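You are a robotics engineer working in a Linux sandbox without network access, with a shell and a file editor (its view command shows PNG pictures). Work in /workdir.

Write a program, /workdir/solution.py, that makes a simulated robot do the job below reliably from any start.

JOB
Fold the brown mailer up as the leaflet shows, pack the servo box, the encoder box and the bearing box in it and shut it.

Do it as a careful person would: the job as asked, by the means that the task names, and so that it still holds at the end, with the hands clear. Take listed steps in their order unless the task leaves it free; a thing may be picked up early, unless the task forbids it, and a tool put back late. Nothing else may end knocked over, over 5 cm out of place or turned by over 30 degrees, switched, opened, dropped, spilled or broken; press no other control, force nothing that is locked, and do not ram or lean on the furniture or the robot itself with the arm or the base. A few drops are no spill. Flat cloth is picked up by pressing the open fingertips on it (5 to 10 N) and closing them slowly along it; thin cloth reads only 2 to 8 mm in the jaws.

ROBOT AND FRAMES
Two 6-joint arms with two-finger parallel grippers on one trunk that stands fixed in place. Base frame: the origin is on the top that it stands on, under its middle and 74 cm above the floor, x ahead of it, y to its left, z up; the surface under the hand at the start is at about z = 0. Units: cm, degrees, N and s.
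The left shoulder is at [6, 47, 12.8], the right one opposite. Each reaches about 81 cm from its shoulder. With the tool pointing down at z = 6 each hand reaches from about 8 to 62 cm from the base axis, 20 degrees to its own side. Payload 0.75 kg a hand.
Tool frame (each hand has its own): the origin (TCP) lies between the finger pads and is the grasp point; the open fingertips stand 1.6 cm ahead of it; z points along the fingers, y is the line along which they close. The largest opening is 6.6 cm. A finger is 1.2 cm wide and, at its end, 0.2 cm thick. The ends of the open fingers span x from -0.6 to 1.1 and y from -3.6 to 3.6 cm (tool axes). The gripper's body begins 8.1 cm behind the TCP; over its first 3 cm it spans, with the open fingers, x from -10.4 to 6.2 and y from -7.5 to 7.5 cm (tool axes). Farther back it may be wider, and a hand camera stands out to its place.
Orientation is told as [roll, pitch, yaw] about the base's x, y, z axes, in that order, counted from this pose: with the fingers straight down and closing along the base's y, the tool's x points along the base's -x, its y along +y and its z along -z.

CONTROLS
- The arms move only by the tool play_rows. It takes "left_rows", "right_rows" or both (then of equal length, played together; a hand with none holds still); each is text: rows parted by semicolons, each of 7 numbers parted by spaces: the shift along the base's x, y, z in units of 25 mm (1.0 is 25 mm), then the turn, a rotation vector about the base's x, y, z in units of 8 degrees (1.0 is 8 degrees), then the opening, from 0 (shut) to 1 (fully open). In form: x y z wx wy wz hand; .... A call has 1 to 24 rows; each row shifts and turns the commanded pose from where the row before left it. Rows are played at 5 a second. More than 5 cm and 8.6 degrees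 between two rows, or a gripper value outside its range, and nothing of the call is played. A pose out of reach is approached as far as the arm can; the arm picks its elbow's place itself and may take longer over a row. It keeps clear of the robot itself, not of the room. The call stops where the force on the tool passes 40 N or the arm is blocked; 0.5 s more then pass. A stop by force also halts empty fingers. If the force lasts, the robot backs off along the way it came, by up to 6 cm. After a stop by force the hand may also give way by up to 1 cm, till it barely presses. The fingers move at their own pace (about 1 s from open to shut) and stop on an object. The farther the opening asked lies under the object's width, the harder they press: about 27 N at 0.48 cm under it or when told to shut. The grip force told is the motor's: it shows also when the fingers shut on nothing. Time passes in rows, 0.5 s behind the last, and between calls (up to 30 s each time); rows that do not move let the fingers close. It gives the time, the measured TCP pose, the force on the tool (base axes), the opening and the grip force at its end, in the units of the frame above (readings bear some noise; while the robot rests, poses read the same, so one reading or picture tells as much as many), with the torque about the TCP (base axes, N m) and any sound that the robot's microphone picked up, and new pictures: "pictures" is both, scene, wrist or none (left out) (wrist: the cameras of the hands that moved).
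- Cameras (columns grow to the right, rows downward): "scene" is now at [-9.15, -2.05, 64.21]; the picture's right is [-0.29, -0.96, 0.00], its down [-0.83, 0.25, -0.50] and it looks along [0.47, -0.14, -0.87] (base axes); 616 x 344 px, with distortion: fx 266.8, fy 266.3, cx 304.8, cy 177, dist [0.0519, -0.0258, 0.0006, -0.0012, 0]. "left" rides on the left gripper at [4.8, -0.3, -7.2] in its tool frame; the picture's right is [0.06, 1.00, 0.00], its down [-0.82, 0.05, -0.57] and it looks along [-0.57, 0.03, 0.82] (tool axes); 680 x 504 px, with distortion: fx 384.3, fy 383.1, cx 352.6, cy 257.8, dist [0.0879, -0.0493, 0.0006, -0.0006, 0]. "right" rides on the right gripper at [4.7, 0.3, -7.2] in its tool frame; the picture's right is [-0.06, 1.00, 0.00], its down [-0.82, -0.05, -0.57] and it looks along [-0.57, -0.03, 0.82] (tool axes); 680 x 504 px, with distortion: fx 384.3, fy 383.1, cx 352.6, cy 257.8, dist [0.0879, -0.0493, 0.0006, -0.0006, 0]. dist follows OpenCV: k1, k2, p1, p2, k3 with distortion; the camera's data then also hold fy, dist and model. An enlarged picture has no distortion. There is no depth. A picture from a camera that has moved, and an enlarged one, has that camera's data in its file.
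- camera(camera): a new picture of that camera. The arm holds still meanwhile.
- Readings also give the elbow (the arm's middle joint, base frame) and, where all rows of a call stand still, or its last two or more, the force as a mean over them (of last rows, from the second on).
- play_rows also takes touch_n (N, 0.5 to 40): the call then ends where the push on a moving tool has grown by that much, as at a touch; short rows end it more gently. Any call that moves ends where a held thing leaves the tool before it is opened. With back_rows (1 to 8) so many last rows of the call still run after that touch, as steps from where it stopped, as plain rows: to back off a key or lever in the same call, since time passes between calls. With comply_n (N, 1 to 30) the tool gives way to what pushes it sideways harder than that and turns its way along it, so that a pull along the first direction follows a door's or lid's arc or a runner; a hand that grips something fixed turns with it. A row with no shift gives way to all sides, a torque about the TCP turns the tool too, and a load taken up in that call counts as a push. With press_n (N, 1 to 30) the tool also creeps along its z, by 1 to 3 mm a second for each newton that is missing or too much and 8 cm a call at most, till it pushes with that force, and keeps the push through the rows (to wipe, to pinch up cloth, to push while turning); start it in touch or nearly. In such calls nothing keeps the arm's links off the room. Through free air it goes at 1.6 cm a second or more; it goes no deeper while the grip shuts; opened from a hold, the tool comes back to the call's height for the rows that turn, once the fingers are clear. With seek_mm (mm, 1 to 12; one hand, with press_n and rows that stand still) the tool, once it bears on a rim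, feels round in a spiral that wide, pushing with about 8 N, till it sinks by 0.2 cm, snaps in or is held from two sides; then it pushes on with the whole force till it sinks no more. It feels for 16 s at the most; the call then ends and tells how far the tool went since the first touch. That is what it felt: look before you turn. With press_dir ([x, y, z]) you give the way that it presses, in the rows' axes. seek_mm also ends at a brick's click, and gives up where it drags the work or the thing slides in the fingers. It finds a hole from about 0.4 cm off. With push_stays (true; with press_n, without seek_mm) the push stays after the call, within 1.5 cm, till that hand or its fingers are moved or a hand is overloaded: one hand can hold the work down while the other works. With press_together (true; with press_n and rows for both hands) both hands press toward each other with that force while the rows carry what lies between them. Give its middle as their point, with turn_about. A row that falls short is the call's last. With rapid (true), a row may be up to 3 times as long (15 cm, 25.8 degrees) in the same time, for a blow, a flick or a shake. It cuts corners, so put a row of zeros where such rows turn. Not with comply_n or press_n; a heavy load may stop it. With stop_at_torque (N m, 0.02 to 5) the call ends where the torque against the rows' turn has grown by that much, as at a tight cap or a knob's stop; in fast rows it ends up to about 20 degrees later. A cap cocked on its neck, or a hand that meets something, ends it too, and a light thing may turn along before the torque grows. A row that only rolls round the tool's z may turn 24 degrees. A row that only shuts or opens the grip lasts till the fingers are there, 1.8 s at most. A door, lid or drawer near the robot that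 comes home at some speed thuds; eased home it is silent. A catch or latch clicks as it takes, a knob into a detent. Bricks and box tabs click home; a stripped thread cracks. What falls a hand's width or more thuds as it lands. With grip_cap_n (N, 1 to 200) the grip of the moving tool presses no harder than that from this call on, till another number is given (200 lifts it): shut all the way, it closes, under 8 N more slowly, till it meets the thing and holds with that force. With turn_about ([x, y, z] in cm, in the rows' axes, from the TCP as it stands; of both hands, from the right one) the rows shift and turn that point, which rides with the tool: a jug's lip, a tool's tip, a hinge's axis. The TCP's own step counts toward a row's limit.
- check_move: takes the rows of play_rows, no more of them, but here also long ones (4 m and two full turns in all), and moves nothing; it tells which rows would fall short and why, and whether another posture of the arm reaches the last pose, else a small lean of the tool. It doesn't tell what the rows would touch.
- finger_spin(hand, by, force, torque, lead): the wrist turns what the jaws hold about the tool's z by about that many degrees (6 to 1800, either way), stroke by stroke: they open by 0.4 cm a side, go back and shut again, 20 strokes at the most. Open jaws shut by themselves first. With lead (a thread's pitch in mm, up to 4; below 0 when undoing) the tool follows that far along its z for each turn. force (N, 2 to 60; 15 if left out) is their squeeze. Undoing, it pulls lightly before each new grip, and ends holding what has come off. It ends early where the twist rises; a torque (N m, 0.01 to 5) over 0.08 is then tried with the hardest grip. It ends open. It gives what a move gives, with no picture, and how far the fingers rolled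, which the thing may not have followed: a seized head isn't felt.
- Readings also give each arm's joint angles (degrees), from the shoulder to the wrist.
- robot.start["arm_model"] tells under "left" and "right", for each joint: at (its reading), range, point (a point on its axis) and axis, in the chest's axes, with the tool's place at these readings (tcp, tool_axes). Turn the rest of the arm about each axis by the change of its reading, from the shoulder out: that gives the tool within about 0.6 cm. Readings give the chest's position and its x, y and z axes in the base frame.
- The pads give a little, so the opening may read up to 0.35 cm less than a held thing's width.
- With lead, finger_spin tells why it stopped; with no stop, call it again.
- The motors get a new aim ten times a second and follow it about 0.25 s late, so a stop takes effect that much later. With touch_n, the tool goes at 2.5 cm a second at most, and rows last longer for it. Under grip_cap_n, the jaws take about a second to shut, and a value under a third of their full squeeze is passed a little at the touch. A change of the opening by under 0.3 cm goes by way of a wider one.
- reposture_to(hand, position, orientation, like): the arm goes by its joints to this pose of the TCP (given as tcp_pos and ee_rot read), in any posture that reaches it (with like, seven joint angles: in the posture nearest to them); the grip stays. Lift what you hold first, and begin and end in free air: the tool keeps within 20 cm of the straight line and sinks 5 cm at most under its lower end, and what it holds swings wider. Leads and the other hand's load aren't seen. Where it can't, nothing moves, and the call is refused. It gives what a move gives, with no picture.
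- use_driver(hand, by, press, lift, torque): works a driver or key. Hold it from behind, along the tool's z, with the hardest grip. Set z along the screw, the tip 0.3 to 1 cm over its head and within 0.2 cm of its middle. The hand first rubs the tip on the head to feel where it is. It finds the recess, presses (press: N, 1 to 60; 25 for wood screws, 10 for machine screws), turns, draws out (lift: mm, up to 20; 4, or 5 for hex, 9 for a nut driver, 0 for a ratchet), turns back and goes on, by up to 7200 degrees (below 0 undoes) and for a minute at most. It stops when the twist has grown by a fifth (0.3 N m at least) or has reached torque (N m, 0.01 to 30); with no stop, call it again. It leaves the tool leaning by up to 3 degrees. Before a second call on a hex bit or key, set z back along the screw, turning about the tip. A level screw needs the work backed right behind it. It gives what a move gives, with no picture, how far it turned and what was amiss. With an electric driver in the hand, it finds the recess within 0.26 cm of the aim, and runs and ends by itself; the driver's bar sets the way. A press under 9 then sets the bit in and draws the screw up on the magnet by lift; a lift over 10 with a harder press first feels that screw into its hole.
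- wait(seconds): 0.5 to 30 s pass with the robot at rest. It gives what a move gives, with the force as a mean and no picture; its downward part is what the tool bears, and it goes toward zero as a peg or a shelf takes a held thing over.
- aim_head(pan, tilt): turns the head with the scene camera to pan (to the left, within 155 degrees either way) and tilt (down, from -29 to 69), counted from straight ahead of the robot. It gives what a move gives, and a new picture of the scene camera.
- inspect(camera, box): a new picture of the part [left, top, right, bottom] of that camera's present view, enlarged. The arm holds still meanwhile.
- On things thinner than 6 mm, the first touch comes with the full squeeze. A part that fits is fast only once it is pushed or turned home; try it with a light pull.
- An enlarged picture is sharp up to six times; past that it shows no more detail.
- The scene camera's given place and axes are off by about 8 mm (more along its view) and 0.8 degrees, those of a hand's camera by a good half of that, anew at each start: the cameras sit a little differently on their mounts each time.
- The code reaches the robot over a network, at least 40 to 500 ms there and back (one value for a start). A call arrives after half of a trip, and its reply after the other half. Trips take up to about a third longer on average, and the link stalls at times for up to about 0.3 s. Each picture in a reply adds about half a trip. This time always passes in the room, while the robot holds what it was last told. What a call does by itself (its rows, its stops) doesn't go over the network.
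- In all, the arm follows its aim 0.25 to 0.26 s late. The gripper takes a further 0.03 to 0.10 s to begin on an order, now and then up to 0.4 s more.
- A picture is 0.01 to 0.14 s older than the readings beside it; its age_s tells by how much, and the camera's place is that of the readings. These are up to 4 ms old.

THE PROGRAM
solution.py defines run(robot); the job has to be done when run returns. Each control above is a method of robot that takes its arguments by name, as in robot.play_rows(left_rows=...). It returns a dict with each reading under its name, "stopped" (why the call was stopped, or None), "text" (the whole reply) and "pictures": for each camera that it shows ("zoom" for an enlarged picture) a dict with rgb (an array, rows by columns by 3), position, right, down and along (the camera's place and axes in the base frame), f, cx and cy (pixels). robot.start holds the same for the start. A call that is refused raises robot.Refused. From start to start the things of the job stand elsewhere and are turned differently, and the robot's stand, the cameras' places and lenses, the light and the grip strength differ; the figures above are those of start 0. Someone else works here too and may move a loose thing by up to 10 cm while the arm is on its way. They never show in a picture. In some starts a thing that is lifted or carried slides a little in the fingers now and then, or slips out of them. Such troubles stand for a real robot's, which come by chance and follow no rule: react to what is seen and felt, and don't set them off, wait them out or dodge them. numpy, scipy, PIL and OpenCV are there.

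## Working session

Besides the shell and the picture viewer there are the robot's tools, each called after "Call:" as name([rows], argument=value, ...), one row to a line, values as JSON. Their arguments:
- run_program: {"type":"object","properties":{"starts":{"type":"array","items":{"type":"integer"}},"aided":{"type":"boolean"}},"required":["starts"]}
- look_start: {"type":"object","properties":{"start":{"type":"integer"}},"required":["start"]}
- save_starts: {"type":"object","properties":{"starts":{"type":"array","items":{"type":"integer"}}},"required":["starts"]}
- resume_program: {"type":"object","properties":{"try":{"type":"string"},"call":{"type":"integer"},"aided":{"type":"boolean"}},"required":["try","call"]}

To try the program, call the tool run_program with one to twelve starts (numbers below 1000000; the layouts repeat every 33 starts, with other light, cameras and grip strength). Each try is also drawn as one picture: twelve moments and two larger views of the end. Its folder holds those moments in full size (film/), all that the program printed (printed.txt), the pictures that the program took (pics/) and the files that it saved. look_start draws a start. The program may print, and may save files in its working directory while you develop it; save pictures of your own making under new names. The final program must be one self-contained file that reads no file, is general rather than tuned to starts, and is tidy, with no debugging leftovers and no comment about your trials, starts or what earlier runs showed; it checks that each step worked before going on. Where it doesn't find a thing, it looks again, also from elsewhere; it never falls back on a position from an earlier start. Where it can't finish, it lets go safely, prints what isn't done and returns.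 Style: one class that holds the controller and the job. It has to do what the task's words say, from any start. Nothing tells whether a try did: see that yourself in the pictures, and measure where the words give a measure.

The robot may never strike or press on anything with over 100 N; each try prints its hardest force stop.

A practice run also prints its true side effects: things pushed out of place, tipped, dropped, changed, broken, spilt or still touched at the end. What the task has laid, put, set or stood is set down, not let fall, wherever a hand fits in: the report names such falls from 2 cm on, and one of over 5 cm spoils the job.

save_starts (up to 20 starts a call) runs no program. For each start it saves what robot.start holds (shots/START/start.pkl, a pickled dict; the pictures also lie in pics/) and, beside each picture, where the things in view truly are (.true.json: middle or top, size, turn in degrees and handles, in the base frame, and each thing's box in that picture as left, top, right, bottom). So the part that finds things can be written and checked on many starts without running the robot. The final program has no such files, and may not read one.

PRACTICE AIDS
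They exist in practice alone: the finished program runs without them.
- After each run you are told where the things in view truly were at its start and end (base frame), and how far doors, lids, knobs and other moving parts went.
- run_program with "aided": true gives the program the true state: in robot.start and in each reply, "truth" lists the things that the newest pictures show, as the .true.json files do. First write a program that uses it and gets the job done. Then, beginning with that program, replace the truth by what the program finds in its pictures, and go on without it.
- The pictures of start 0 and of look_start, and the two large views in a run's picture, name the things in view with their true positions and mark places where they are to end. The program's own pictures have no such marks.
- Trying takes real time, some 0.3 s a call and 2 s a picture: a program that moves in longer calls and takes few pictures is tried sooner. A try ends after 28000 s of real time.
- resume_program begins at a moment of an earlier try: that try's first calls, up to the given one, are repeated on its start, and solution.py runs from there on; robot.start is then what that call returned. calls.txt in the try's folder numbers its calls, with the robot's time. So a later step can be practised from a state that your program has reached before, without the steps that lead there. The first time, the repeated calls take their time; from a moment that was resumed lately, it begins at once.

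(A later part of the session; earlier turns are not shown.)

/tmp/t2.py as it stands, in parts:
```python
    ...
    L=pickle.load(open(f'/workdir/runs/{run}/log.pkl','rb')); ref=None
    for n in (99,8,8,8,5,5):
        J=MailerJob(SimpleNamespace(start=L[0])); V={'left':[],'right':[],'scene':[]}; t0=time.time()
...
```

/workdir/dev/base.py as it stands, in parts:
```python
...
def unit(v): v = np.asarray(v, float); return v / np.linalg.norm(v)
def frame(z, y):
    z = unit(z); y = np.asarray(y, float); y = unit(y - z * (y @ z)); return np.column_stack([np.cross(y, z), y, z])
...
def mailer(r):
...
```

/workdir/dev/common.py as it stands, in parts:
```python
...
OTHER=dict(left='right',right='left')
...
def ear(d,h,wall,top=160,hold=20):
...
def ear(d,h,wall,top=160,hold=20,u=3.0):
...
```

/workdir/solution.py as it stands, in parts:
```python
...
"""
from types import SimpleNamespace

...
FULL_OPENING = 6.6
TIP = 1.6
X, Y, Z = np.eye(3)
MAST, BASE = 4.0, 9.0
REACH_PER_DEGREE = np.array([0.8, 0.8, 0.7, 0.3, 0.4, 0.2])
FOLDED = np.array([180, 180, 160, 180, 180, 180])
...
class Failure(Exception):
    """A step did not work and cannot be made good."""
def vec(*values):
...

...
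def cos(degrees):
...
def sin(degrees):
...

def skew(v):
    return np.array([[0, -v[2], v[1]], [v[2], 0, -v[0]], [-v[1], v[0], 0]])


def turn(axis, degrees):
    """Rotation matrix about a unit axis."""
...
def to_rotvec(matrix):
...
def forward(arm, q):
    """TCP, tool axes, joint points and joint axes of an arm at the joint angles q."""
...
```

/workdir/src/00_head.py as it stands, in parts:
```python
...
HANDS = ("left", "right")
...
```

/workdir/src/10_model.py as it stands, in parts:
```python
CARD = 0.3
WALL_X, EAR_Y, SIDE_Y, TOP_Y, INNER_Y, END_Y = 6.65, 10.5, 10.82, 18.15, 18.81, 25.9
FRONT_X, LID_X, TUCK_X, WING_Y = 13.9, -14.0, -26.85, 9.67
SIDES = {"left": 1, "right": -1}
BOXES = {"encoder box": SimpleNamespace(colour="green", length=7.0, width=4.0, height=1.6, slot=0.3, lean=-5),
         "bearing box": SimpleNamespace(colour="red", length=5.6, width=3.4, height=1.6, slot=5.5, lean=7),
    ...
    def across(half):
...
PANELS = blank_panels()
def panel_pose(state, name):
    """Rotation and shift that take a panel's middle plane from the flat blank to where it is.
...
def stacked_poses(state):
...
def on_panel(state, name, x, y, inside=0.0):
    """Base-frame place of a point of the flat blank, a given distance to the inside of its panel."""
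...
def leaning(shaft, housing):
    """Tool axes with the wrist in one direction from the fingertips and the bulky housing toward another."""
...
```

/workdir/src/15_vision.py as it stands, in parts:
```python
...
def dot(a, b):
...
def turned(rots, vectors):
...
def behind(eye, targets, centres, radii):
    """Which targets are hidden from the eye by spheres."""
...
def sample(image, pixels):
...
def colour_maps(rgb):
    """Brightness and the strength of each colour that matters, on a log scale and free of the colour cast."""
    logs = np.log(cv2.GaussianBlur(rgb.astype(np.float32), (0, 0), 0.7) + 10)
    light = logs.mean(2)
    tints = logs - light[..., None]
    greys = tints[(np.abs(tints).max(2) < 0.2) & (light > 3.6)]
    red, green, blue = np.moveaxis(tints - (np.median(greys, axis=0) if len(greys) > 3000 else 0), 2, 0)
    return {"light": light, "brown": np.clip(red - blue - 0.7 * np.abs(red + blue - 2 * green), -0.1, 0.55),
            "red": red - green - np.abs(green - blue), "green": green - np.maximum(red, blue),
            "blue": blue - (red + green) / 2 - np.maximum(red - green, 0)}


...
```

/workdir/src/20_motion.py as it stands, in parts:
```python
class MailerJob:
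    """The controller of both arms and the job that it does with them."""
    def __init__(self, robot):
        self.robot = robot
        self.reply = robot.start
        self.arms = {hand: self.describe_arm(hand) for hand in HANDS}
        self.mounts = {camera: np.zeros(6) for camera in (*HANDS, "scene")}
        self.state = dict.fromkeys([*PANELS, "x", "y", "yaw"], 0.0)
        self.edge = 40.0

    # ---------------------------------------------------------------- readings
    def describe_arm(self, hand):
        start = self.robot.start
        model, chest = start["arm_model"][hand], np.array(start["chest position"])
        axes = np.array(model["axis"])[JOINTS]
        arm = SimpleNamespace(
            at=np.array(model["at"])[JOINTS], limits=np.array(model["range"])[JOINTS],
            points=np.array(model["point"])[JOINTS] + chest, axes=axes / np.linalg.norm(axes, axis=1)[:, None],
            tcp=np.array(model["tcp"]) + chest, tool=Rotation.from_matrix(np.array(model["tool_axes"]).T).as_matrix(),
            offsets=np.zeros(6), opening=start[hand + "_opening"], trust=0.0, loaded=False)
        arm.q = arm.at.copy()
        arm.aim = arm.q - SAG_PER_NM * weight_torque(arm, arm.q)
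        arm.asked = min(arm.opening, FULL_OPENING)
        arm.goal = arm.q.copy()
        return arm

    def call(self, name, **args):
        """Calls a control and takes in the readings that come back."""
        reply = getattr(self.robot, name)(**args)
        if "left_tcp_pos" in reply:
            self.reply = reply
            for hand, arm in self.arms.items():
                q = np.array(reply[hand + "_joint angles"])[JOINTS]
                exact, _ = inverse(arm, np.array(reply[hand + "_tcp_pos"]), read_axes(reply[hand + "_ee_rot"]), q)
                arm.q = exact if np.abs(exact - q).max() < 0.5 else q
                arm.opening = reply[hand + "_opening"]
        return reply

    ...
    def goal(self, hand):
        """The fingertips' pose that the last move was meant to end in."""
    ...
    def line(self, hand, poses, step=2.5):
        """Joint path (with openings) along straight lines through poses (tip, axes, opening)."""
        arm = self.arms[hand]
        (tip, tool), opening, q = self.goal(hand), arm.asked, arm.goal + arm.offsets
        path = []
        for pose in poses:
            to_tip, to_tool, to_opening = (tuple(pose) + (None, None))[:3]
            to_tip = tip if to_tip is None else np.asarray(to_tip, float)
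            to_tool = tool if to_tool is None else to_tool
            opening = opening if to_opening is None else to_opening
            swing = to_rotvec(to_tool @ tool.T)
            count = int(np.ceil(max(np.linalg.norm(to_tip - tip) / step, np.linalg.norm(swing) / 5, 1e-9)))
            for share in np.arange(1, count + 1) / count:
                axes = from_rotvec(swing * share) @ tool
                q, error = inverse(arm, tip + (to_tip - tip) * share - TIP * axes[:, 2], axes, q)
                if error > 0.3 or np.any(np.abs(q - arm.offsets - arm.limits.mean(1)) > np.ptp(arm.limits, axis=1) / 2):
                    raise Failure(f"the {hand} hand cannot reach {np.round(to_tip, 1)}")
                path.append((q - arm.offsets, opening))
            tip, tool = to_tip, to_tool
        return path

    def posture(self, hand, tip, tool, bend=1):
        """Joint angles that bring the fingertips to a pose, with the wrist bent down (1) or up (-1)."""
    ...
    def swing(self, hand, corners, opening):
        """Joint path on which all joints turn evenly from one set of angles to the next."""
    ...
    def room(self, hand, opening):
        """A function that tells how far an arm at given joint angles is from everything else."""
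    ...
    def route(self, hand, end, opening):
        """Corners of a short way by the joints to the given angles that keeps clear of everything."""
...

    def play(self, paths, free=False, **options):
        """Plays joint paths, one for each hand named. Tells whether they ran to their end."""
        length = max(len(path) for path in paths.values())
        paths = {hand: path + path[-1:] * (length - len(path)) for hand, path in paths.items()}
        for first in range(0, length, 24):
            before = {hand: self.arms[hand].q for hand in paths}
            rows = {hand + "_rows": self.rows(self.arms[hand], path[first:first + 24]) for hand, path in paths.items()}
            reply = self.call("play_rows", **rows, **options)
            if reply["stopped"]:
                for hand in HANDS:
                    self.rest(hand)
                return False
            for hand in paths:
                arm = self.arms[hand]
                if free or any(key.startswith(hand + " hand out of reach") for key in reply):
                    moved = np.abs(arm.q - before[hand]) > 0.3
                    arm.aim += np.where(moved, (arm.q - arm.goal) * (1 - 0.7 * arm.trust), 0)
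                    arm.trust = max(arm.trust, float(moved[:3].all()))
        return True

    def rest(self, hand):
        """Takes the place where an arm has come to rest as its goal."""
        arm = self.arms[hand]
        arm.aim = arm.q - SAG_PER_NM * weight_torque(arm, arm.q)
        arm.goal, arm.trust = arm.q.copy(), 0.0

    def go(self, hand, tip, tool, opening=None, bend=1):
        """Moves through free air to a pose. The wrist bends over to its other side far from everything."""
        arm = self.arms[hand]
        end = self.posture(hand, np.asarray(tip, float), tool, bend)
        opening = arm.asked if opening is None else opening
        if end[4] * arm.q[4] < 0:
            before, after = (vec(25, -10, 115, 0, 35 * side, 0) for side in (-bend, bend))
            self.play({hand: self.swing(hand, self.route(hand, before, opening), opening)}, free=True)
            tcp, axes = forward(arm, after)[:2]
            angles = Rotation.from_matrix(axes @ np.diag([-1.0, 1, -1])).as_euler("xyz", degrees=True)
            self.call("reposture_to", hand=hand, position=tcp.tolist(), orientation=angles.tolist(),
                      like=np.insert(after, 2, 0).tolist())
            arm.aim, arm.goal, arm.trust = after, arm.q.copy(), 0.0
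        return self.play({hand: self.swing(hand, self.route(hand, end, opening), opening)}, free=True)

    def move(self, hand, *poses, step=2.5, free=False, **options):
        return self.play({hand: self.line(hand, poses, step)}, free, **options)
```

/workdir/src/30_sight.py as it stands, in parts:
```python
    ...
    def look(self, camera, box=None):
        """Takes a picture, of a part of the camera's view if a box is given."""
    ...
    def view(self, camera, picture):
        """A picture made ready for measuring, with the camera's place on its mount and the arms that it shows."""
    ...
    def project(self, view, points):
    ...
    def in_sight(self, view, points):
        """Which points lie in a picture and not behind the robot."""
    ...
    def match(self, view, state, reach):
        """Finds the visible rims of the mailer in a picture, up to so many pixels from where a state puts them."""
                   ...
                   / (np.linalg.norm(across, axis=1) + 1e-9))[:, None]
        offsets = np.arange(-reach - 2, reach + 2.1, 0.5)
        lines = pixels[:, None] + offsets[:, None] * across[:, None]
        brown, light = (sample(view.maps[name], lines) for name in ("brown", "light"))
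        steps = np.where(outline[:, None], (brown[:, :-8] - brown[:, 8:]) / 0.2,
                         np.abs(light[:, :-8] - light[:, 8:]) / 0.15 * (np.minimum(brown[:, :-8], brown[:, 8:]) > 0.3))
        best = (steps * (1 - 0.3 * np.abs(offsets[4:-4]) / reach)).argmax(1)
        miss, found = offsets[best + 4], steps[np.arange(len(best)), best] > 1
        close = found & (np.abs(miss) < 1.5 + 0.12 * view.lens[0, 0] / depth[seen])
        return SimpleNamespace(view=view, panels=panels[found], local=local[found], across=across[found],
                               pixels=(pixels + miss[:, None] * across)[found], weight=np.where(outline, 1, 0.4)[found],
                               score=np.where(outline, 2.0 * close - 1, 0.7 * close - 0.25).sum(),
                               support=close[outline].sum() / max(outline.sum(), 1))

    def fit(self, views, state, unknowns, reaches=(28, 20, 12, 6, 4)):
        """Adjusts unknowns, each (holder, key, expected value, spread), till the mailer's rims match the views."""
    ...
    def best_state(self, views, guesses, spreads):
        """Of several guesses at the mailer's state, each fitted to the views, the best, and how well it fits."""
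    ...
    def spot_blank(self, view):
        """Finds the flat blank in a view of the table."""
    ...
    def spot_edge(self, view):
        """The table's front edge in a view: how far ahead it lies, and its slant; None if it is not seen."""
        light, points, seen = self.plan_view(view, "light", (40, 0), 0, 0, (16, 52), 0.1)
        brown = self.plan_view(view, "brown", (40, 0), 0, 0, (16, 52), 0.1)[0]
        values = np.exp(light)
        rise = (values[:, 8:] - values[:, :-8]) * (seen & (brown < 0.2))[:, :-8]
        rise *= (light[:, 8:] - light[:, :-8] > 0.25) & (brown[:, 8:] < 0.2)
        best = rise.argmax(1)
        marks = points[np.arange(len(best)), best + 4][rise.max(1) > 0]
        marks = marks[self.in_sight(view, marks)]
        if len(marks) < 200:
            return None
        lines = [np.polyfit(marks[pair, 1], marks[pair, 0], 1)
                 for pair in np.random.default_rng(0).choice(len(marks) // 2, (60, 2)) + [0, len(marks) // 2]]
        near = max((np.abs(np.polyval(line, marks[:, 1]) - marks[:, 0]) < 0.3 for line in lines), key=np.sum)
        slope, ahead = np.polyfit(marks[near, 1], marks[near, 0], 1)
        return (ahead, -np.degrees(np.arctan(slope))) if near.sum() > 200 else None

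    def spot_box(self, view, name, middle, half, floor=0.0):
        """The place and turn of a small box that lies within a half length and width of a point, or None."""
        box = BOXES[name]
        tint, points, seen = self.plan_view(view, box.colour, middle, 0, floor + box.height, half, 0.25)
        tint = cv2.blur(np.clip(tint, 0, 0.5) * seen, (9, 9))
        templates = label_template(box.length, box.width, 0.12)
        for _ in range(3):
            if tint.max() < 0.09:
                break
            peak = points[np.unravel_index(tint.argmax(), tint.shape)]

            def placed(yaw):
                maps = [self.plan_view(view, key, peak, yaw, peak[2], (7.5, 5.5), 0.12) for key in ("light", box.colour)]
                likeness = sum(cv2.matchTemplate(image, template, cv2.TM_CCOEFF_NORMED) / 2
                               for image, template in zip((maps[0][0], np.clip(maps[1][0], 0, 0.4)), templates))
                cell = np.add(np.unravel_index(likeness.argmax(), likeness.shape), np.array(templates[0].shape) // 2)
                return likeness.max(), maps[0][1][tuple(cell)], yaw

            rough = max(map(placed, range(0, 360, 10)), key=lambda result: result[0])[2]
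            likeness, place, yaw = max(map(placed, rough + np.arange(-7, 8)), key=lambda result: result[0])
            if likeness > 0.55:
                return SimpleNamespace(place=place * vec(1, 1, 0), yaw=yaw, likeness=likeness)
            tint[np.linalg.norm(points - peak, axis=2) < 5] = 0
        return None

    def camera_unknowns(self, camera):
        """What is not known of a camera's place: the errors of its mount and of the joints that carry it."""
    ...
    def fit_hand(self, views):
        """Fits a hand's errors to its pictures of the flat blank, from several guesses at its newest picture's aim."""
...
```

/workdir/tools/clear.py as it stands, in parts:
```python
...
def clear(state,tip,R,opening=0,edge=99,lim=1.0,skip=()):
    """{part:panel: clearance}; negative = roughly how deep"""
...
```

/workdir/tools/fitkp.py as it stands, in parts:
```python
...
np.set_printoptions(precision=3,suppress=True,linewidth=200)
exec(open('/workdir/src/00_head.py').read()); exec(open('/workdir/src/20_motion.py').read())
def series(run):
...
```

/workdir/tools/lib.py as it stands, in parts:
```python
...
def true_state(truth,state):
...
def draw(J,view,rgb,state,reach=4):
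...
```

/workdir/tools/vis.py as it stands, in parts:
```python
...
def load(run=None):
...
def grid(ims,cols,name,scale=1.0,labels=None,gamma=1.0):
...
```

```bash
cd /workdir; python3 - <<'E'
s=open('src/15_vision.py').read()
s=s.replace('''    red, green, blue = np.moveaxis(tints - (np.median(greys, axis=0) if len(greys) > 3000 else 0), 2, 0)
    return {"light": light, "brown": np.clip(red - blue - 0.7 * np.abs(red + blue - 2 * green), -0.1, 0.55),
''','''    red, green, blue = np.moveaxis(logs - (np.median(greys, axis=0) if len(greys) > 3000 else 0), 2, 0)
    return {"light": light, "warmth": np.exp(red) - np.exp(blue),
            "brown": np.clip(red - blue - 0.7 * np.abs(red + blue - 2 * green), -0.1, 0.55),
''')
open('src/15_vision.py','w').write(s)
s=open('src/30_sight.py').read()
s=s.replace('''        close = found &''','''        lines = pixels[:, None] + (miss[:, None] + np.arange(-3.5, 3.6, 0.5))[..., None] * across[:, None]
        fall = np.maximum(-np.diff(sample(view.maps["warmth"], lines)), 0.01) ** 2
        miss = miss + outline * (fall @ np.arange(-3.25, 3.3, 0.5)) / fall.sum(1)
        close = found &''')
open('src/30_sight.py','w').write(s)
s=open('/tmp/t2.py').read().replace('(99,8,8,8,5,5)','(99,)')+"            print([np.median(dot(m.pixels-J.project(m.view,turned(stacked_poses(J.state)[0][m.panels],m.local)+stacked_poses(J.state)[1][m.panels]),m.across)).round(1).item() for m in (J.match(v,J.state,4) for v in S+V['left'][:8]) if m],S[0].lens[0,0])\n            pickle.dump((J.mounts,{h:a.offsets for h,a in J.arms.items()}),open('/workdir/view/cal_'+run+'.pkl','wb'))\n"
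open('/tmp/t2b.py','w').write(s)
E
python3 /tmp/t2b.py
cat > /tmp/t3.py <<'E'
exec(open('/workdir/tools/lib.py').read())
rng=np.random.default_rng(0); M,O=pickle.load(open('/workdir/view/cal_010_start1.pkl','rb')); ims=[]
for run,ks in (('035',(77,97)),('039',(100,132)),('041',(150,180,215)),('045',(289,)),('048',(375,402)),('049',(430,469)),('051',(523,554)),('053',(559,))):
    L=load(run); J=MailerJob(SimpleNamespace(start=L[0])); J.mounts=M
    for h in HANDS: J.arms[h].offsets=O[h]
    for k in ks:
        while not 'zoom' in (L[k].get('pictures') or {}): k+=1 if k<len(L)-1 else -3
        for h in HANDS: J.arms[h].q=L[k]['state']['arms'][h].q; J.arms[h].opening=L[k]['state']['arms'][h].opening
        tr=true_state(L[k]['truth'],L[k]['state']['state']); v=J.view('scene',L[k]['pictures']['zoom'])
        sp=dict(x=3,y=3,yaw=10,back=10,lid=3 if abs(tr['lid'])<5 else 20,tuck=10,**{h+' wing':8 for h in HANDS},**{h+' back ear':15 for h in HANDS}); E=[];t0=time.time()
        for n in range(3):
            J.state={a:b+rng.normal()*sp.get(a,0)*.4 for a,b in tr.items()}
            st,sup=J.best_state([v],[{}],sp); E.append([st[a]-tr[a] for a in sp]+[sup])
        print(run,k,np.mean(E,0).round(1),'sd',np.std(E,0).round(1)[:-1],'%.2fs'%((time.time()-t0)/3)); ims.append(draw(J,v,L[k]['pictures']['zoom']['rgb'],st))
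grid(ims,4,'p',0.7)
E
python3 /tmp/t3.py
```

```text
010_start1 99 sup 0.94 [-0.05  0.09  0.65] tiperr [np.float64(0.0), np.float64(0.0)] edge [38.73  0.24] 12s
     left [ 0.74 -0.13 -0.18 -0.25 -0.13 -0.32] [-0.03  0.16  0.06 -0.64  0.45  0.8 ]
     right [-0.57  0.01  0.14  0.23 -0.92 -0.43] [ 1.31  0.41 -0.17 -3.21 -0.4   0.53]
     scene [ 0.13 -0.29  0.98  0.35 -0.55 -1.29] 
[0.0, 0.0, -0.1, 0.2, -0.0, -0.1, 0.3, 0.1, -0.4] 238.6
010_start17 99 sup 0.91 [ 0.48 -0.16  0.36] tiperr [np.float64(0.0), np.float64(0.0)] edge [39.25  0.16] 11s
     left [-0.26 -0.03 -0.   -0.18 -0.17 -0.07] [-0.22  0.41 -0.43  0.33 -0.71  1.41]
     right [-0.16  0.41  0.66 -0.2  -0.14 -0.11] [ 0.69  0.27 -0.26 -2.08 -1.48 -1.24]
     scene [-0.31  0.02  0.92  0.27 -0.59  0.36] 
[-0.0, -0.2, -1.4, 0.2, 0.2, 0.0, -0.1, -0.3, 0.1] 237.9
035 77 [ -0.    0.1   0.1   0.1   0.4   5.4   3.3  -0.1 -11.2  -4.    0.8] sd [ 0.   0.   0.1  0.1  0.5  8.1  2.9  1.  16.7  6.4] 0.06s
035 97 [-0.   0.1 -0.2  0.1  0.6  4.7 -3.6  7.1 16.1  3.6  1. ] sd [ 0.   0.   0.   1.1  0.4  6.4  3.7 10.2 13.3  6. ] 0.07s
039 100 [-0.1  0.   0.1  1.3 -0.6 -1.7  1.4  0.9 -6.5  2.6  1. ] sd [0.  0.  0.  0.5 0.8 0.6 1.  0.3 5.1 1.5] 0.06s
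039 132 [ -0.    0.    0.2  -5.    0.7   2.8 -13.2   7.4   1.3   2.6   0.9] sd [ 0.   0.   0.1  5.6  0.6  4.1 17.7 10.3  1.5  2.7] 0.04s
041 206 [ -0.    0.1   0.4  -2.6  -0.8   1.8   4.1   4.4 -12.9  -0.2   1. ] sd [ 0.   0.   0.   2.1  2.6  1.8  6.3  5.9 12.   7.6] 0.05s
041 206 [-0.   0.1  0.4 -4.6  0.3  6.4  7.2  7.9 -3.4 -1.3  1. ] sd [ 0.   0.   0.   6.2  1.2  8.3 11.9 11.8  3.4  6.6] 0.06s
041 215 [-0.   0.1  0.6 -0.8  0.8  0.1 -2.3 -1.3 -3.9  0.4  1. ] sd [0.  0.  0.  0.5 0.8 0.5 0.4 0.3 3.3 2.8] 0.05s
045 289 [ 0.   0.1 -0.2 -1.6  1.2  2.1 -0.   1.7 -5.   2.   1. ] sd [0.  0.  0.  0.4 0.7 0.3 0.2 0.5 1.5 2.9] 0.05s
048 380 [ 0.   0.1 -0.1 -0.7  0.4  0.8  0.6  0.2  0.2 -5.1  1. ] sd [0.  0.  0.  0.1 0.1 0.2 0.1 0.3 6.2 4.4] 0.07s
048 402 [ 0.   0.1 -0.2 -0.9  1.1 -0.9  1.7 -0.5 -7.   2.5  0.9] sd [0.  0.  0.  0.2 0.4 0.3 0.5 0.2 7.1 2.6] 0.07s
049 430 [-0.   0.2 -0.4 -2.3  2.3  1.8 -1.2  3.  -3.1  2.6  1. ] sd [0.  0.  0.  0.8 1.2 0.3 0.2 0.4 0.1 4.2] 0.07s
049 469 [-0.1  0.1 -0.3 -1.   1.2  3.1  7.2  0.2  0.1 -5.2  0.9] sd [0.  0.  0.  0.6 0.9 0.4 0.5 4.  4.  7.9] 0.05s
051 523 [-0.1  0.1 -0.1 -3.1  4.3  0.2  1.   1.5 -8.3 -8.8  1. ] sd [0.  0.  0.  0.3 0.6 0.2 0.5 1.9 0.4 0.6] 0.05s
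051 554 [-0.1  0.   0.6 -0.9  0.3  0.8 -0.7 -0.6 -6.2  0.4  0.8] sd [0.  0.  0.  0.  0.  0.  0.9 1.2 0.  8. ] 0.05s
053 559 [-0.1  0.   0.7 -0.8 -4.1  1.1  1.8 -2.4  1.6 -5.2  0.9] sd [0.  0.  0.  0.  0.  2.6 1.6 2.5 5.5 0. ] 0.06s
```

View /workdir/view/p.png

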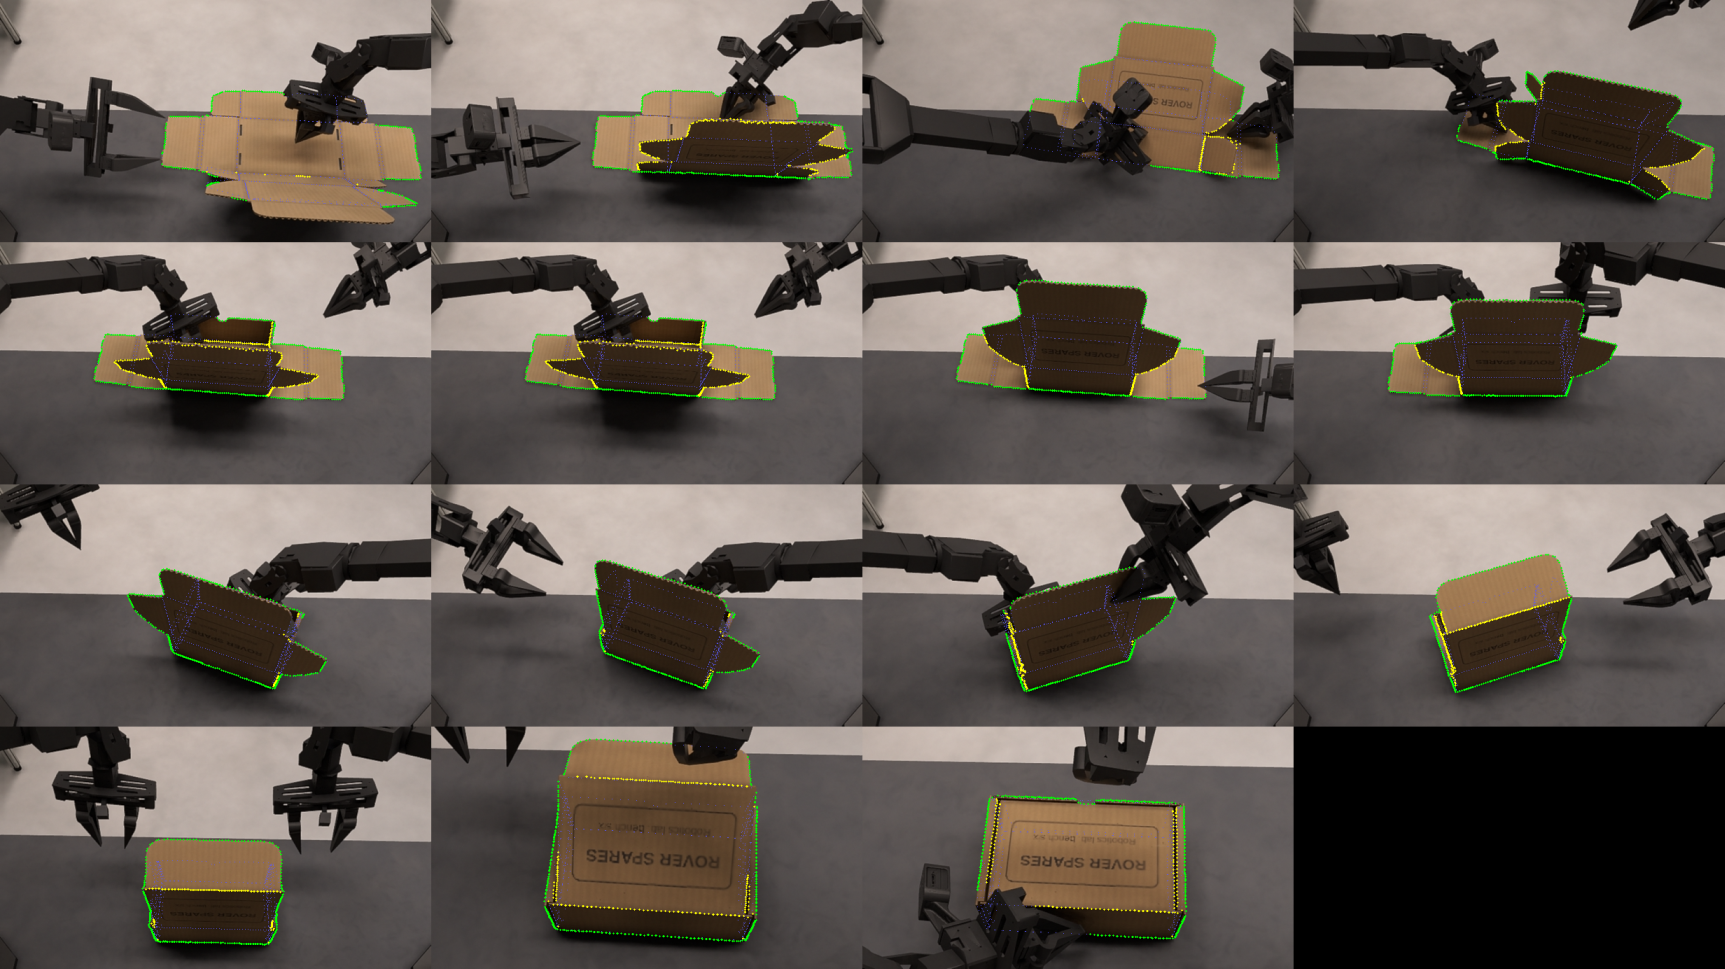

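```bash
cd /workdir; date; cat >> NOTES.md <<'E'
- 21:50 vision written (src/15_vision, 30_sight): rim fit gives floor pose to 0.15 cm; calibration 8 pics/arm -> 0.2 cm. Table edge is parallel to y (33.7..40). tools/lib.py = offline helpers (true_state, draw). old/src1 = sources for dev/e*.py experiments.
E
cat > src/00_head.py <<'E'
"""Folds a roll-end mailer from its flat blank, packs three small boxes in it and shuts it.

Flat card offers the fingers no edge to get under, so each panel is first brought over the table's
front edge. Creases spring back, so each is folded well past square and held, while the other hand
pins the mailer down. The mailer is followed in the pictures with a model of its hinged panels.

Units are cm and degrees. The mailer's own frame has its origin in the middle of the floor,
x toward the front wall (the one with the notch) and z up.
"""
E
sed -n '6,$p' old/src1/00_head.py | python3 -c "
import sys
s=sys.stdin.read()
s=s.replace('''class Failure(Exception):
    \"\"\"A step did not work and cannot be made good.\"\"\"


''','')
print(s,end='')" >> src/00_head.py
python3 - <<'E'
s=open('/workdir/src/20_motion.py').read()
s=s.replace('raise Failure','raise RuntimeError')
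s=s.replace('''        self.edge = 40.0
''','''        self.edge = 45.0
        self.clicks = 0
        self.packed = []
''')
s=s.replace('''opening=start[hand + "_opening"], trust=0.0, loaded=False)''','''opening=start[hand + "_opening"], trust=0.0, loaded=False, pressing=False, pin=None)''')
s=s.replace('''        reply = getattr(self.robot, name)(**args)
''','''        try:
            reply = getattr(self.robot, name)(**args)
        except self.robot.Refused as refusal:
            raise RuntimeError(f"{name} was refused: {refusal}") from refusal
        self.clicks += str(reply.get("heard")).count("click")
''')
a=s.index('    def play(self'); b=s.index('    def rest(self')
s=s[:a]+'''    def play(self, paths, free=False, **options):
        """Plays joint paths, one for each hand named. In free air, what an arm misses corrects its aim."""
        length = max(len(path) for path in paths.values())
        paths = {hand: path + path[-1:] * (length - len(path)) for hand, path in paths.items()}
        first = 0
        while first < length:
            before = {hand: self.arms[hand].q for hand in paths}
            rows = {hand + "_rows": self.rows(self.arms[hand], path[first:first + 24]) for hand, path in paths.items()}
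            reply = self.call("play_rows", **rows, **options)
            if reply["stopped"]:
                for hand in HANDS:
                    self.rest(hand)
                    self.arms[hand].pin = None
                if "left the tool" not in reply["stopped"] or any(self.arms[hand].loaded for hand in paths):
                    raise RuntimeError(reply["stopped"])
                first += max(int(re.search(r"row (\\d+)", reply["stopped"])[1]) - 1, 1)
                continue
            first += 24
            for hand in paths:
                arm = self.arms[hand]
                if free or any(key.startswith(hand + " hand out of reach") for key in reply):
                    moved = np.abs(arm.q - before[hand]) > 0.3
                    arm.aim += np.where(moved, (arm.q - arm.goal) * (1 - 0.7 * arm.trust), 0)
                    arm.trust = max(arm.trust, float(moved[:3].all()))

'''+s[b:]
s=s.replace('''        return self.play({hand: self.swing(hand, self.route(hand, end, opening), opening)}, free=True)
''','''        self.play({hand: self.swing(hand, self.route(hand, end, opening), opening)}, free=True)
''').replace('''        return self.play({hand: self.line(hand, poses, step)}, free, **options)
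''','''        self.play({hand: self.line(hand, poses, step)}, free, **options)

    def ease(self, hand, tip, tool, opening):
        """How comfortable a pose is for an arm: above zero it is within reach, off its limits and clear."""
        arm = self.arms[hand]
        try:
            q = self.posture(hand, tip, tool)
        except RuntimeError:
            return -np.inf
        stretch = np.linalg.norm(forward(arm, q)[2][4] - arm.points[1])
        spare = np.minimum(q - arm.limits[:, 0], np.minimum(arm.limits[:, 1], FOLDED + 4) - q).min()
        return min((56 - stretch) / 2, (q[4] - 15) / 5, spare / 5, self.room(hand, opening)(q) + 1.5)

    def back_out(self, hand, distance=9.0):
        """Takes the push off a hand and draws it back along its fingers, or else straight up."""
        arm = self.arms[hand]
        if arm.pressing:
            arm.pressing, arm.pin = False, None
            self.move(hand, *[(None,)] * 6, press_n=1, press_dir=DOWN)
            self.rest(hand)
            self.move(hand, (self.pose(hand)[0] + 1.5 * Z,), step=0.5, free=True)
        tip, tool = self.goal(hand)
        try:
            path = self.line(hand, [(tip - distance * tool[:, 2],)], 1.5)
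        except RuntimeError:
            path = self.line(hand, [(tip + distance / 2 * Z,)], 1.5)
        self.play({hand: path}, free=True)

    def stand_by(self, hand):
        """Takes a hand to its own side of the table, out of the other's way and the camera's."""
        if self.arms[hand].pressing:
            self.back_out(hand)
        tip = vec(28, 42 * SIDES[hand], 21)
        if np.linalg.norm(self.pose(hand)[0] - tip) > 3:
            self.go(hand, tip, leaning(Z, X))
''')
open('/workdir/src/20_motion.py','w').write(s)
s=open('/workdir/src/00_head.py').read()
s=s.replace('from types import','import re\nfrom types import').replace('MAST, BASE =','DOWN = [0, 0, -1]\nMAST, BASE =')
s=s.replace('''def skew(v):''','''def between(value, *rows):
    """Interpolates the other columns of a table by its first."""
    table = np.array(rows, float)
    return [np.interp(value, table[:, 0], column) for column in table.T[1:]]


def steps(start, end, size):
    """Even steps of about a given size that lead from a start, which is left out, to an end."""
    return np.linspace(start, end, max(int(round(abs(end - start) / size)), 1) + 1)[1:]


def skew(v):''')
open('/workdir/src/00_head.py','w').write(s)
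s=open('/workdir/src/30_sight.py').read()
a=s.index("        lines = [np.polyfit(marks"); b=s.index("    def spot_box")
s=s[:a]+'''        ahead = marks[(cdist(marks[:, :1], marks[:, :1]) < 0.4).sum(1).argmax(), 0]
        near = np.abs(marks[:, 0] - ahead) < 0.6
        return np.median(marks[near, 0]) if near.sum() > 150 else None

'''+s[b:]
s=s.replace('''"""The table's front edge in a view: how far ahead it lies, and its slant; None if it is not seen."""''','''"""How far ahead the table's front edge lies, or None if a view does not show it."""''')
s=s.replace('''        marks = marks[self.in_sight(view, marks)]
        if len(marks) < 200:
            return None
''','''        if len(marks) < 150:
            return None
''')
s+='''
    def look_at(self, points):
        """Takes a picture of the part of the scene camera's view that holds given points."""
        pixels = self.project(self.overview, points)
        middle = (pixels.min(0) + pixels.max(0)) / 2
        half = np.minimum(np.maximum(np.ptp(pixels, axis=0) / 2 + 22, (130, 73)), self.overview.size / 2)
        middle = np.clip(middle, half, self.overview.size - half)
        return self.look("scene", [int(value) for value in (*(middle - half), *(middle + half))])

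    def rim(self):
        rots, shifts = stacked_poses(self.state)
        return turned(rots[RIM_PANEL], RIM_PLACE) + shifts[RIM_PANEL]

    def viewpoint(self, hand, target, direction, distance, roll):
        """The pose that puts a hand's camera at a distance from a target, which then shows above the fingertips."""
        tool = leaning(direction, turn(direction, roll) @ -Z) @ turn(Y, 20)
        return target + distance * direction + tool @ (TIP * Z - self.cameras[hand].eye), tool

    def peer(self, hand, target, directions, distance):
        """Takes a picture of a target with a hand's camera, from the easiest of several directions."""
        poses = [self.viewpoint(hand, target, unit(direction), distance, roll)
                 for direction in directions for roll in range(-150, 181, 30)]
        here = self.goal(hand)[1]
        self.go(hand, *max(poses, key=lambda pose: min(self.ease(hand, *pose, FULL_OPENING), 4)
                           - np.linalg.norm(to_rotvec(pose[1] @ here.T)) / 200), FULL_OPENING)
        return self.look(hand)

    def locate(self, angles=None, others=(), hand=None, target=None):
        """Measures where the mailer stands, and the angles named, each given with its expected value and spread.

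        Other guesses may be given beside the expected one. With a hand, that one's camera looks at a target too.
        """
        angles = angles or {}
        self.state.update({name: expected for name, (expected, _) in angles.items()})
        spreads = {"x": 4, "y": 4, "yaw": 12, **{name: spread for name, (_, spread) in angles.items()}}
        views = []
        if hand:
            ways = [self.way(x, SIDES[hand] * y, z) for x, y, z in ((0.5, 0.6, 0.8), (0.3, 0.7, 0.8), (0.6, 0.45, 0.7))]
            views.append(self.peer(hand, target, ways, 26))
        views.append(self.look_at(self.rim()))
        state, support = self.best_state(views, [{}, *others], spreads)
        if support < 0.7:
            state, support = self.search(views + [self.look("scene")], [{}, *others], spreads)
        if support < 0.5:
            raise RuntimeError("the mailer is not seen as it should be")
        self.state = state

    def search(self, views, guesses, spreads):
        """Looks for the mailer all round the place where it was."""
        moves = [dict(x=self.state["x"] + x, y=self.state["y"] + y, yaw=self.state["yaw"] + yaw)
                 for x in (0, -6, 6) for y in (0, -6, 6) for yaw in (0, -20, 20)]
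        state, _ = self.best_state(views[-1:], [{**guess, **move} for guess in guesses for move in moves], spreads)
        place = {key: state[key] for key in ("x", "y", "yaw")}
        return self.best_state(views, [state] + [{**guess, **place} for guess in guesses], spreads)

    def find_blank(self):
        """Turns the head to the table and finds the flat blank on it."""
        self.cameras = {hand: self.view(hand, self.robot.start["pictures"][hand]) for hand in HANDS}
        self.overview = self.view("scene", self.call("aim_head", pan=0, tilt=69)["pictures"]["scene"])
        for _ in range(3):
            self.state, _ = self.spot_blank(self.overview)
            place = [(self.state, key, self.state[key], 5) for key in ("x", "y", "yaw")]
            support = self.fit([self.overview], self.state, place + self.camera_unknowns("scene"), (8, 4, 4))[1]
            for hand in HANDS:
                self.stand_by(hand)
            if support > 0.6:
                return
            self.overview = self.look("scene")
        raise RuntimeError("the flat mailer is not found")

    def calibration_poses(self, hand, count):
        """Easy poses with the wrist at very different angles, from which a hand's camera sees much of the blank."""
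        random, rim, poses, joints = np.random.default_rng(1), self.rim(), [], []
        for _ in range(2000):
            target = self.at(random.uniform(-8, 10), SIDES[hand] * random.uniform(-6, 16), 0)
            bearing, tilt = random.uniform(0, 360), random.uniform(5, 50)
            direction = vec(sin(tilt) * cos(bearing), sin(tilt) * sin(bearing), cos(tilt))
            tip, tool = self.viewpoint(hand, target, direction, random.uniform(22, 30), random.uniform(0, 360))
            if tip[2] > 10 and self.ease(hand, tip, tool, FULL_OPENING) > 1.5:
                q = self.posture(hand, tip, tool)
                view = SimpleNamespace(**{**vars(self.cameras[hand]), "joints": {hand: (q, FULL_OPENING)}})
                if self.room(hand, FULL_OPENING)(q) > 5 and self.in_sight(view, rim).sum() > 330:
                    poses.append((tip, tool))
                    joints.append(q * vec(2, 2, 1.5, 1, 1.5, 0.6))
            if len(poses) == 6 * count:
                break
        chosen = [int(np.argmax([tip[2] for tip, _ in poses]))]
        while len(chosen) < count:
            chosen.append(cdist(joints, np.array(joints)[chosen]).min(1).argmax())
        return [poses[i] for i in chosen[:1] + sorted(chosen[1:], key=lambda i: joints[i][3])]

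    def calibrate(self):
        """Finds the errors of both arms' joints and of all cameras' mounts from pictures of the flat blank."""
        views = [self.look_at(self.rim())]
        for hand in HANDS:
            own = []
            for pose in self.calibration_poses(hand, 9):
                self.go(hand, *pose, FULL_OPENING)
                own.append(self.look(hand))
                self.fit_hand(own)
            self.stand_by(hand)
            views += own
        views.append(self.look_at(self.rim()))
        unknowns = [(self.state, key, self.state[key], 5) for key in ("x", "y", "yaw")]
        unknowns += [unknown for camera in self.mounts for unknown in self.camera_unknowns(camera)]
        self.fit(views, self.state, unknowns, (12, 8, 5, 4, 4))
        supports = [getattr(self.match(view, self.state, 4), "support", 0) for view in views]
        self.edge = self.spot_edge(views[-1]) or self.spot_edge(self.look("scene")) or self.edge
        return np.percentile(supports, 15) > 0.7 and self.edge < 45
'''
open('/workdir/src/30_sight.py','w').write(s)
E
cat > src/40_skills.py <<'E'

    # ---------------------------------------------------------------- handling the mailer

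    def way(self, *direction):
        """A direction of the mailer's frame in the base frame."""
        return turn(Z, self.state["yaw"]) @ vec(*direction)

    def at(self, *place):
        """A place of the mailer's frame in the base frame."""
        return vec(self.state["x"], self.state["y"], 0) + self.way(*place)

    def slant(self, hand, bearing, elevation, roll):
        """Tool axes with the wrist at a bearing (from the mailer's front toward the hand's side) and an elevation."""
        flat = self.way(cos(bearing), SIDES[hand] * sin(bearing), 0)
        shaft, up = cos(elevation) * flat + sin(elevation) * Z, cos(elevation) * Z - sin(elevation) * flat
        return leaning(shaft, turn(shaft, SIDES[hand] * roll) @ up)

    def upright(self, hand, tip):
        """Tool axes that point down at a place, leaning toward the shoulder as far as the reach asks."""
        toward = (self.arms[hand].points[1] - tip) * vec(1, 1, 0)
        lean = np.interp(np.linalg.norm(toward), (20, 60), (-10, 35))
        return leaning(cos(lean) * Z + sin(lean) * unit(toward), X)

    def ensure(self, what, done, act, measure, tries=3):
        """Acts and measures till something is done. After a mishap the hands draw back first."""
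        for _ in range(tries):
            if done():
                return
            try:
                act()
            except RuntimeError as trouble:
                print(f"{what}: {trouble}")
                self.let_go()
            measure()
        if not done():
            raise RuntimeError(f"could not {what}")

    def let_go(self):
        """Sets down what the hands carry, frees the card and draws both hands clear."""
        for hand, arm in sorted(self.arms.items(), key=lambda item: item[1].pressing):
            for _ in range(2):
                try:
                    if arm.loaded:
                        self.set_down_anywhere(hand)
                    if arm.asked < 0.1 < arm.opening - 0.1 and not arm.pressing:
                        self.move(hand, (None, None, 3))
                    if self.room(hand, arm.opening)(arm.q) < 2:
                        self.back_out(hand)
                    break
                except RuntimeError as trouble:
                    print(f"drawing the {hand} hand back: {trouble}")

    def press(self, poses, force, height, give=1.2):
        """Sets shut fingertips down on places, from a height, and presses.

        A soft arm creeps outward as it presses, so the hand is drawn in by some way as the force grows.
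        """
        for hand, (place, tool) in poses.items():
            place = place + (0.6 * abs(tool[2, 0]) + 0.2 * abs(tool[2, 1])) * Z
            self.go(hand, place + height * Z, tool, 0)
            self.move(hand, (place + 1.5 * Z,), free=True)
            self.move(hand, (place + 0.6 * Z,), step=0.5, free=True)
        tips, reached = {hand: self.goal(hand)[0] for hand in poses}, 0
        for push, count in ((6, 4), (0.7 * force, 3), (force, 4)):
            paths = {}
            for hand, tip in tips.items():
                inward = give / force * unit((self.arms[hand].points[1] - tip) * vec(1, 1, 0))
                paths[hand] = self.line(hand, [(tip + inward * n,) for n in np.linspace(reached, push, count + 1)[1:]])
                self.arms[hand].pressing = True
            self.play(paths, press_n=push, press_dir=DOWN, push_stays=push == force)
            reached = push

    def pin(self, hand, spot, tool, height):
        """Holds the mailer down at a spot with one hand, unless it does so already."""
        arm = self.arms[hand]
        if arm.pin == spot:
            return
        for name in HANDS:
            if self.arms[name].pressing:
                self.stand_by(name)
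        self.press({hand: (self.at(*spot, CARD), tool)}, 20, height)
        arm.pin = spot
        self.locate()

    def stands_at(self, x, y, yaw, within):
        miss = vec(self.state["x"] - x, (self.state["y"] - y) / 2, (self.state["yaw"] - yaw) / 4)
        return np.abs(miss).max() < within

    def drag(self, spots, x, y):
        """Slides the mailer to a place under pressing fingertips. Two hands also turn it square to the table."""
        places = {hand: self.at(*spot, CARD) for hand, spot in spots.items()}
        self.press({hand: (place, self.upright(hand, place)) for hand, place in places.items()}, 12, 5, give=0.7)
        for _ in range(3):
            yaw = 0.0 if len(spots) == 2 else self.state["yaw"]
            paths, start = {}, dict(self.state)
            count = 2 * max(abs(x - start["x"]), abs(y - start["y"]), abs(yaw - start["yaw"]) / 4, 1.5)
            for hand, spot in spots.items():
                lag, tips = self.goal(hand)[0] - self.at(*spot, 0), []
                for share in steps(0, 1, 1 / count):
                    middle = (1 - share) * self.at(0, 0, 0) + share * vec(x, y, 0)
                    tips.append(middle + turn(Z, (1 - share) * start["yaw"] + share * yaw) @ vec(*spot, 0) + lag)
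                paths[hand] = self.line(hand, [(tip, self.upright(hand, tip)) for tip in tips], step=9)
            self.play(paths, press_n=12, press_dir=DOWN)
            self.state.update(x=x, y=y, yaw=yaw)
            self.locate(others=[start])
            if self.stands_at(x, y, yaw, 0.5):
                break
        for hand in spots:
            self.back_out(hand, 4)

    def carry(self, x, y, yaw, within=0.8, hand="right"):
        """Brings the mailer to a place by its front wall."""
        side = SIDES[hand]

        def act():
            self.stand_by(OTHER[hand])
            if self.arms[hand].pressing:
                self.back_out(hand)
            along = side * (1 if self.state[f"{hand} wing"] > 30 else 4)
            tool = leaning(self.way(0, side * sin(22), cos(22)), self.way(0, -side, 0))
            grip = self.at(WALL_X, along, 3.8)
            above = grip + self.way(7 * cos(self.state["front"]), 0, 4.5)
            self.go(hand, above + 3.5 * Z, tool, 4.5)
            self.move(hand, (above,), free=True)
            self.move(hand, (grip,), step=1)
            self.move(hand, (grip, tool, 0))
            if not 0.05 < self.arms[hand].opening < 0.8:
                raise RuntimeError("the front wall is not between the fingers")
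            self.locate()
            rot = turn(Z, yaw - self.state["yaw"])
            grip = vec(x, y, 0.1) + rot @ (grip - self.at(0, 0, 0))
            self.move(hand, (grip, rot @ tool), step=1)
            self.state.update(x=x, y=y, yaw=yaw)
            self.move(hand, (None, None, 4))
            self.move(hand, (grip + 6 * Z,), (grip + self.way(2, 0, 8),), step=1.5)

        self.ensure("move the mailer", lambda: self.stands_at(x, y, yaw, within), act, self.locate)

    def overfold(self, hand, pose_at, start, angle, seconds, measure=None):
        """Pushes a panel round to an angle, adds what the soft arm falls short by, and holds it there."""
        self.move(hand, *map(pose_at, steps(start, angle, 7)), step=1)
        if measure:
            measure()
        asked, angles = angle, np.arange(angle - 40, angle + 20)
        for _ in range(4):
            tip = self.pose(hand)[0]
            short = angle - min(angles, key=lambda a: np.linalg.norm(pose_at(a)[0] - tip))
            if short < 2 or asked >= angle + 24:
                break
            further = min(asked + short + 1, angle + 24)
            self.move(hand, *map(pose_at, steps(asked, further, 3)), step=1)
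            asked = further
        self.call("wait", seconds=seconds)
        self.move(hand, *map(pose_at, steps(asked, 68, 10)), step=1.5)

    def round_crease(self, wall, radius, angle, y):
        """The place just outside the front or back wall when it stands at an angle."""
        outward = WALL_X + radius * cos(angle) + 0.55 * sin(angle)
        return self.at(outward if wall == "front" else -outward, y, CARD / 2 + radius * sin(angle) - 0.55 * cos(angle))

    # ---------------------------------------------------------------- front and back wall

    def square_up(self, x, y):
        """Brings the flat blank to a place, square to the table."""
        self.ensure("lay the blank square at the table's edge", lambda: self.stands_at(x, y, 0, 1),
                    lambda: self.drag({"left": (-1.5, 12.5), "right": (-1.5, -8.5)}, x, y), self.locate)

    def scoop_pose(self, y, z):
        """The open left hand with its lower fingertip at a place beside the back wall's ear."""
        tool = leaning(self.way(0, cos(31), sin(31)), self.way(-1, 0, 0))
        return self.at(-11.6, y, z) + FULL_OPENING / 2 * tool[:, 1] * np.sign(tool[2, 1]), tool, FULL_OPENING

    def fork_pose(self, angle):
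        """The open left hand round the back wall's end, with its lower finger behind the wall."""
        inward, upward = between(angle, (14, 31, 0), (30, 23, 0), (45, 13, 4), (60, 2, 8), (75, -3, 12), (90, -5, 14),
                                 (110, -15, 16), (125, -24, 14))
        up, inside = self.way(-cos(angle), 0, sin(angle)), self.way(sin(angle), 0, cos(angle))
        tool = leaning(cos(upward) * (self.way(0, cos(inward), 0) + sin(inward) * inside) + sin(upward) * up, up)
        gap = 0.15 + max(0, 2 * np.tan(np.radians(inward - 5)))
        lower = self.at(-WALL_X, 8.5, CARD / 2) + 5.9 * up - gap * inside
        return lower + FULL_OPENING / 2 * tool[:, 1] * np.sign(tool[:, 1] @ inside), tool, FULL_OPENING

    def lift_back_wall(self):
        """Tips the blank over the table's edge, gets a finger under its rear and swings the back wall up."""
        self.square_up(self.edge - 4.5, WALL_WORK_Y)
        self.go("left", *self.scoop_pose(21, 12), bend=-1)
        self.move("left", self.scoop_pose(19.5, 3), free=True)
        self.move("left", self.scoop_pose(18, 0.7), step=1, free=True)
        place = self.at(9, 2, 0.45)
        self.go("right", place + 8 * Z, leaning(self.way(0.3, -0.45, 0.83), self.way(1, 0.2, 0)), 0)
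        self.move("right", (place + Z,), free=True)
        wanted = place[2] - (place[0] - self.edge) * np.tan(np.radians(11))
        depth = wanted - 0.2
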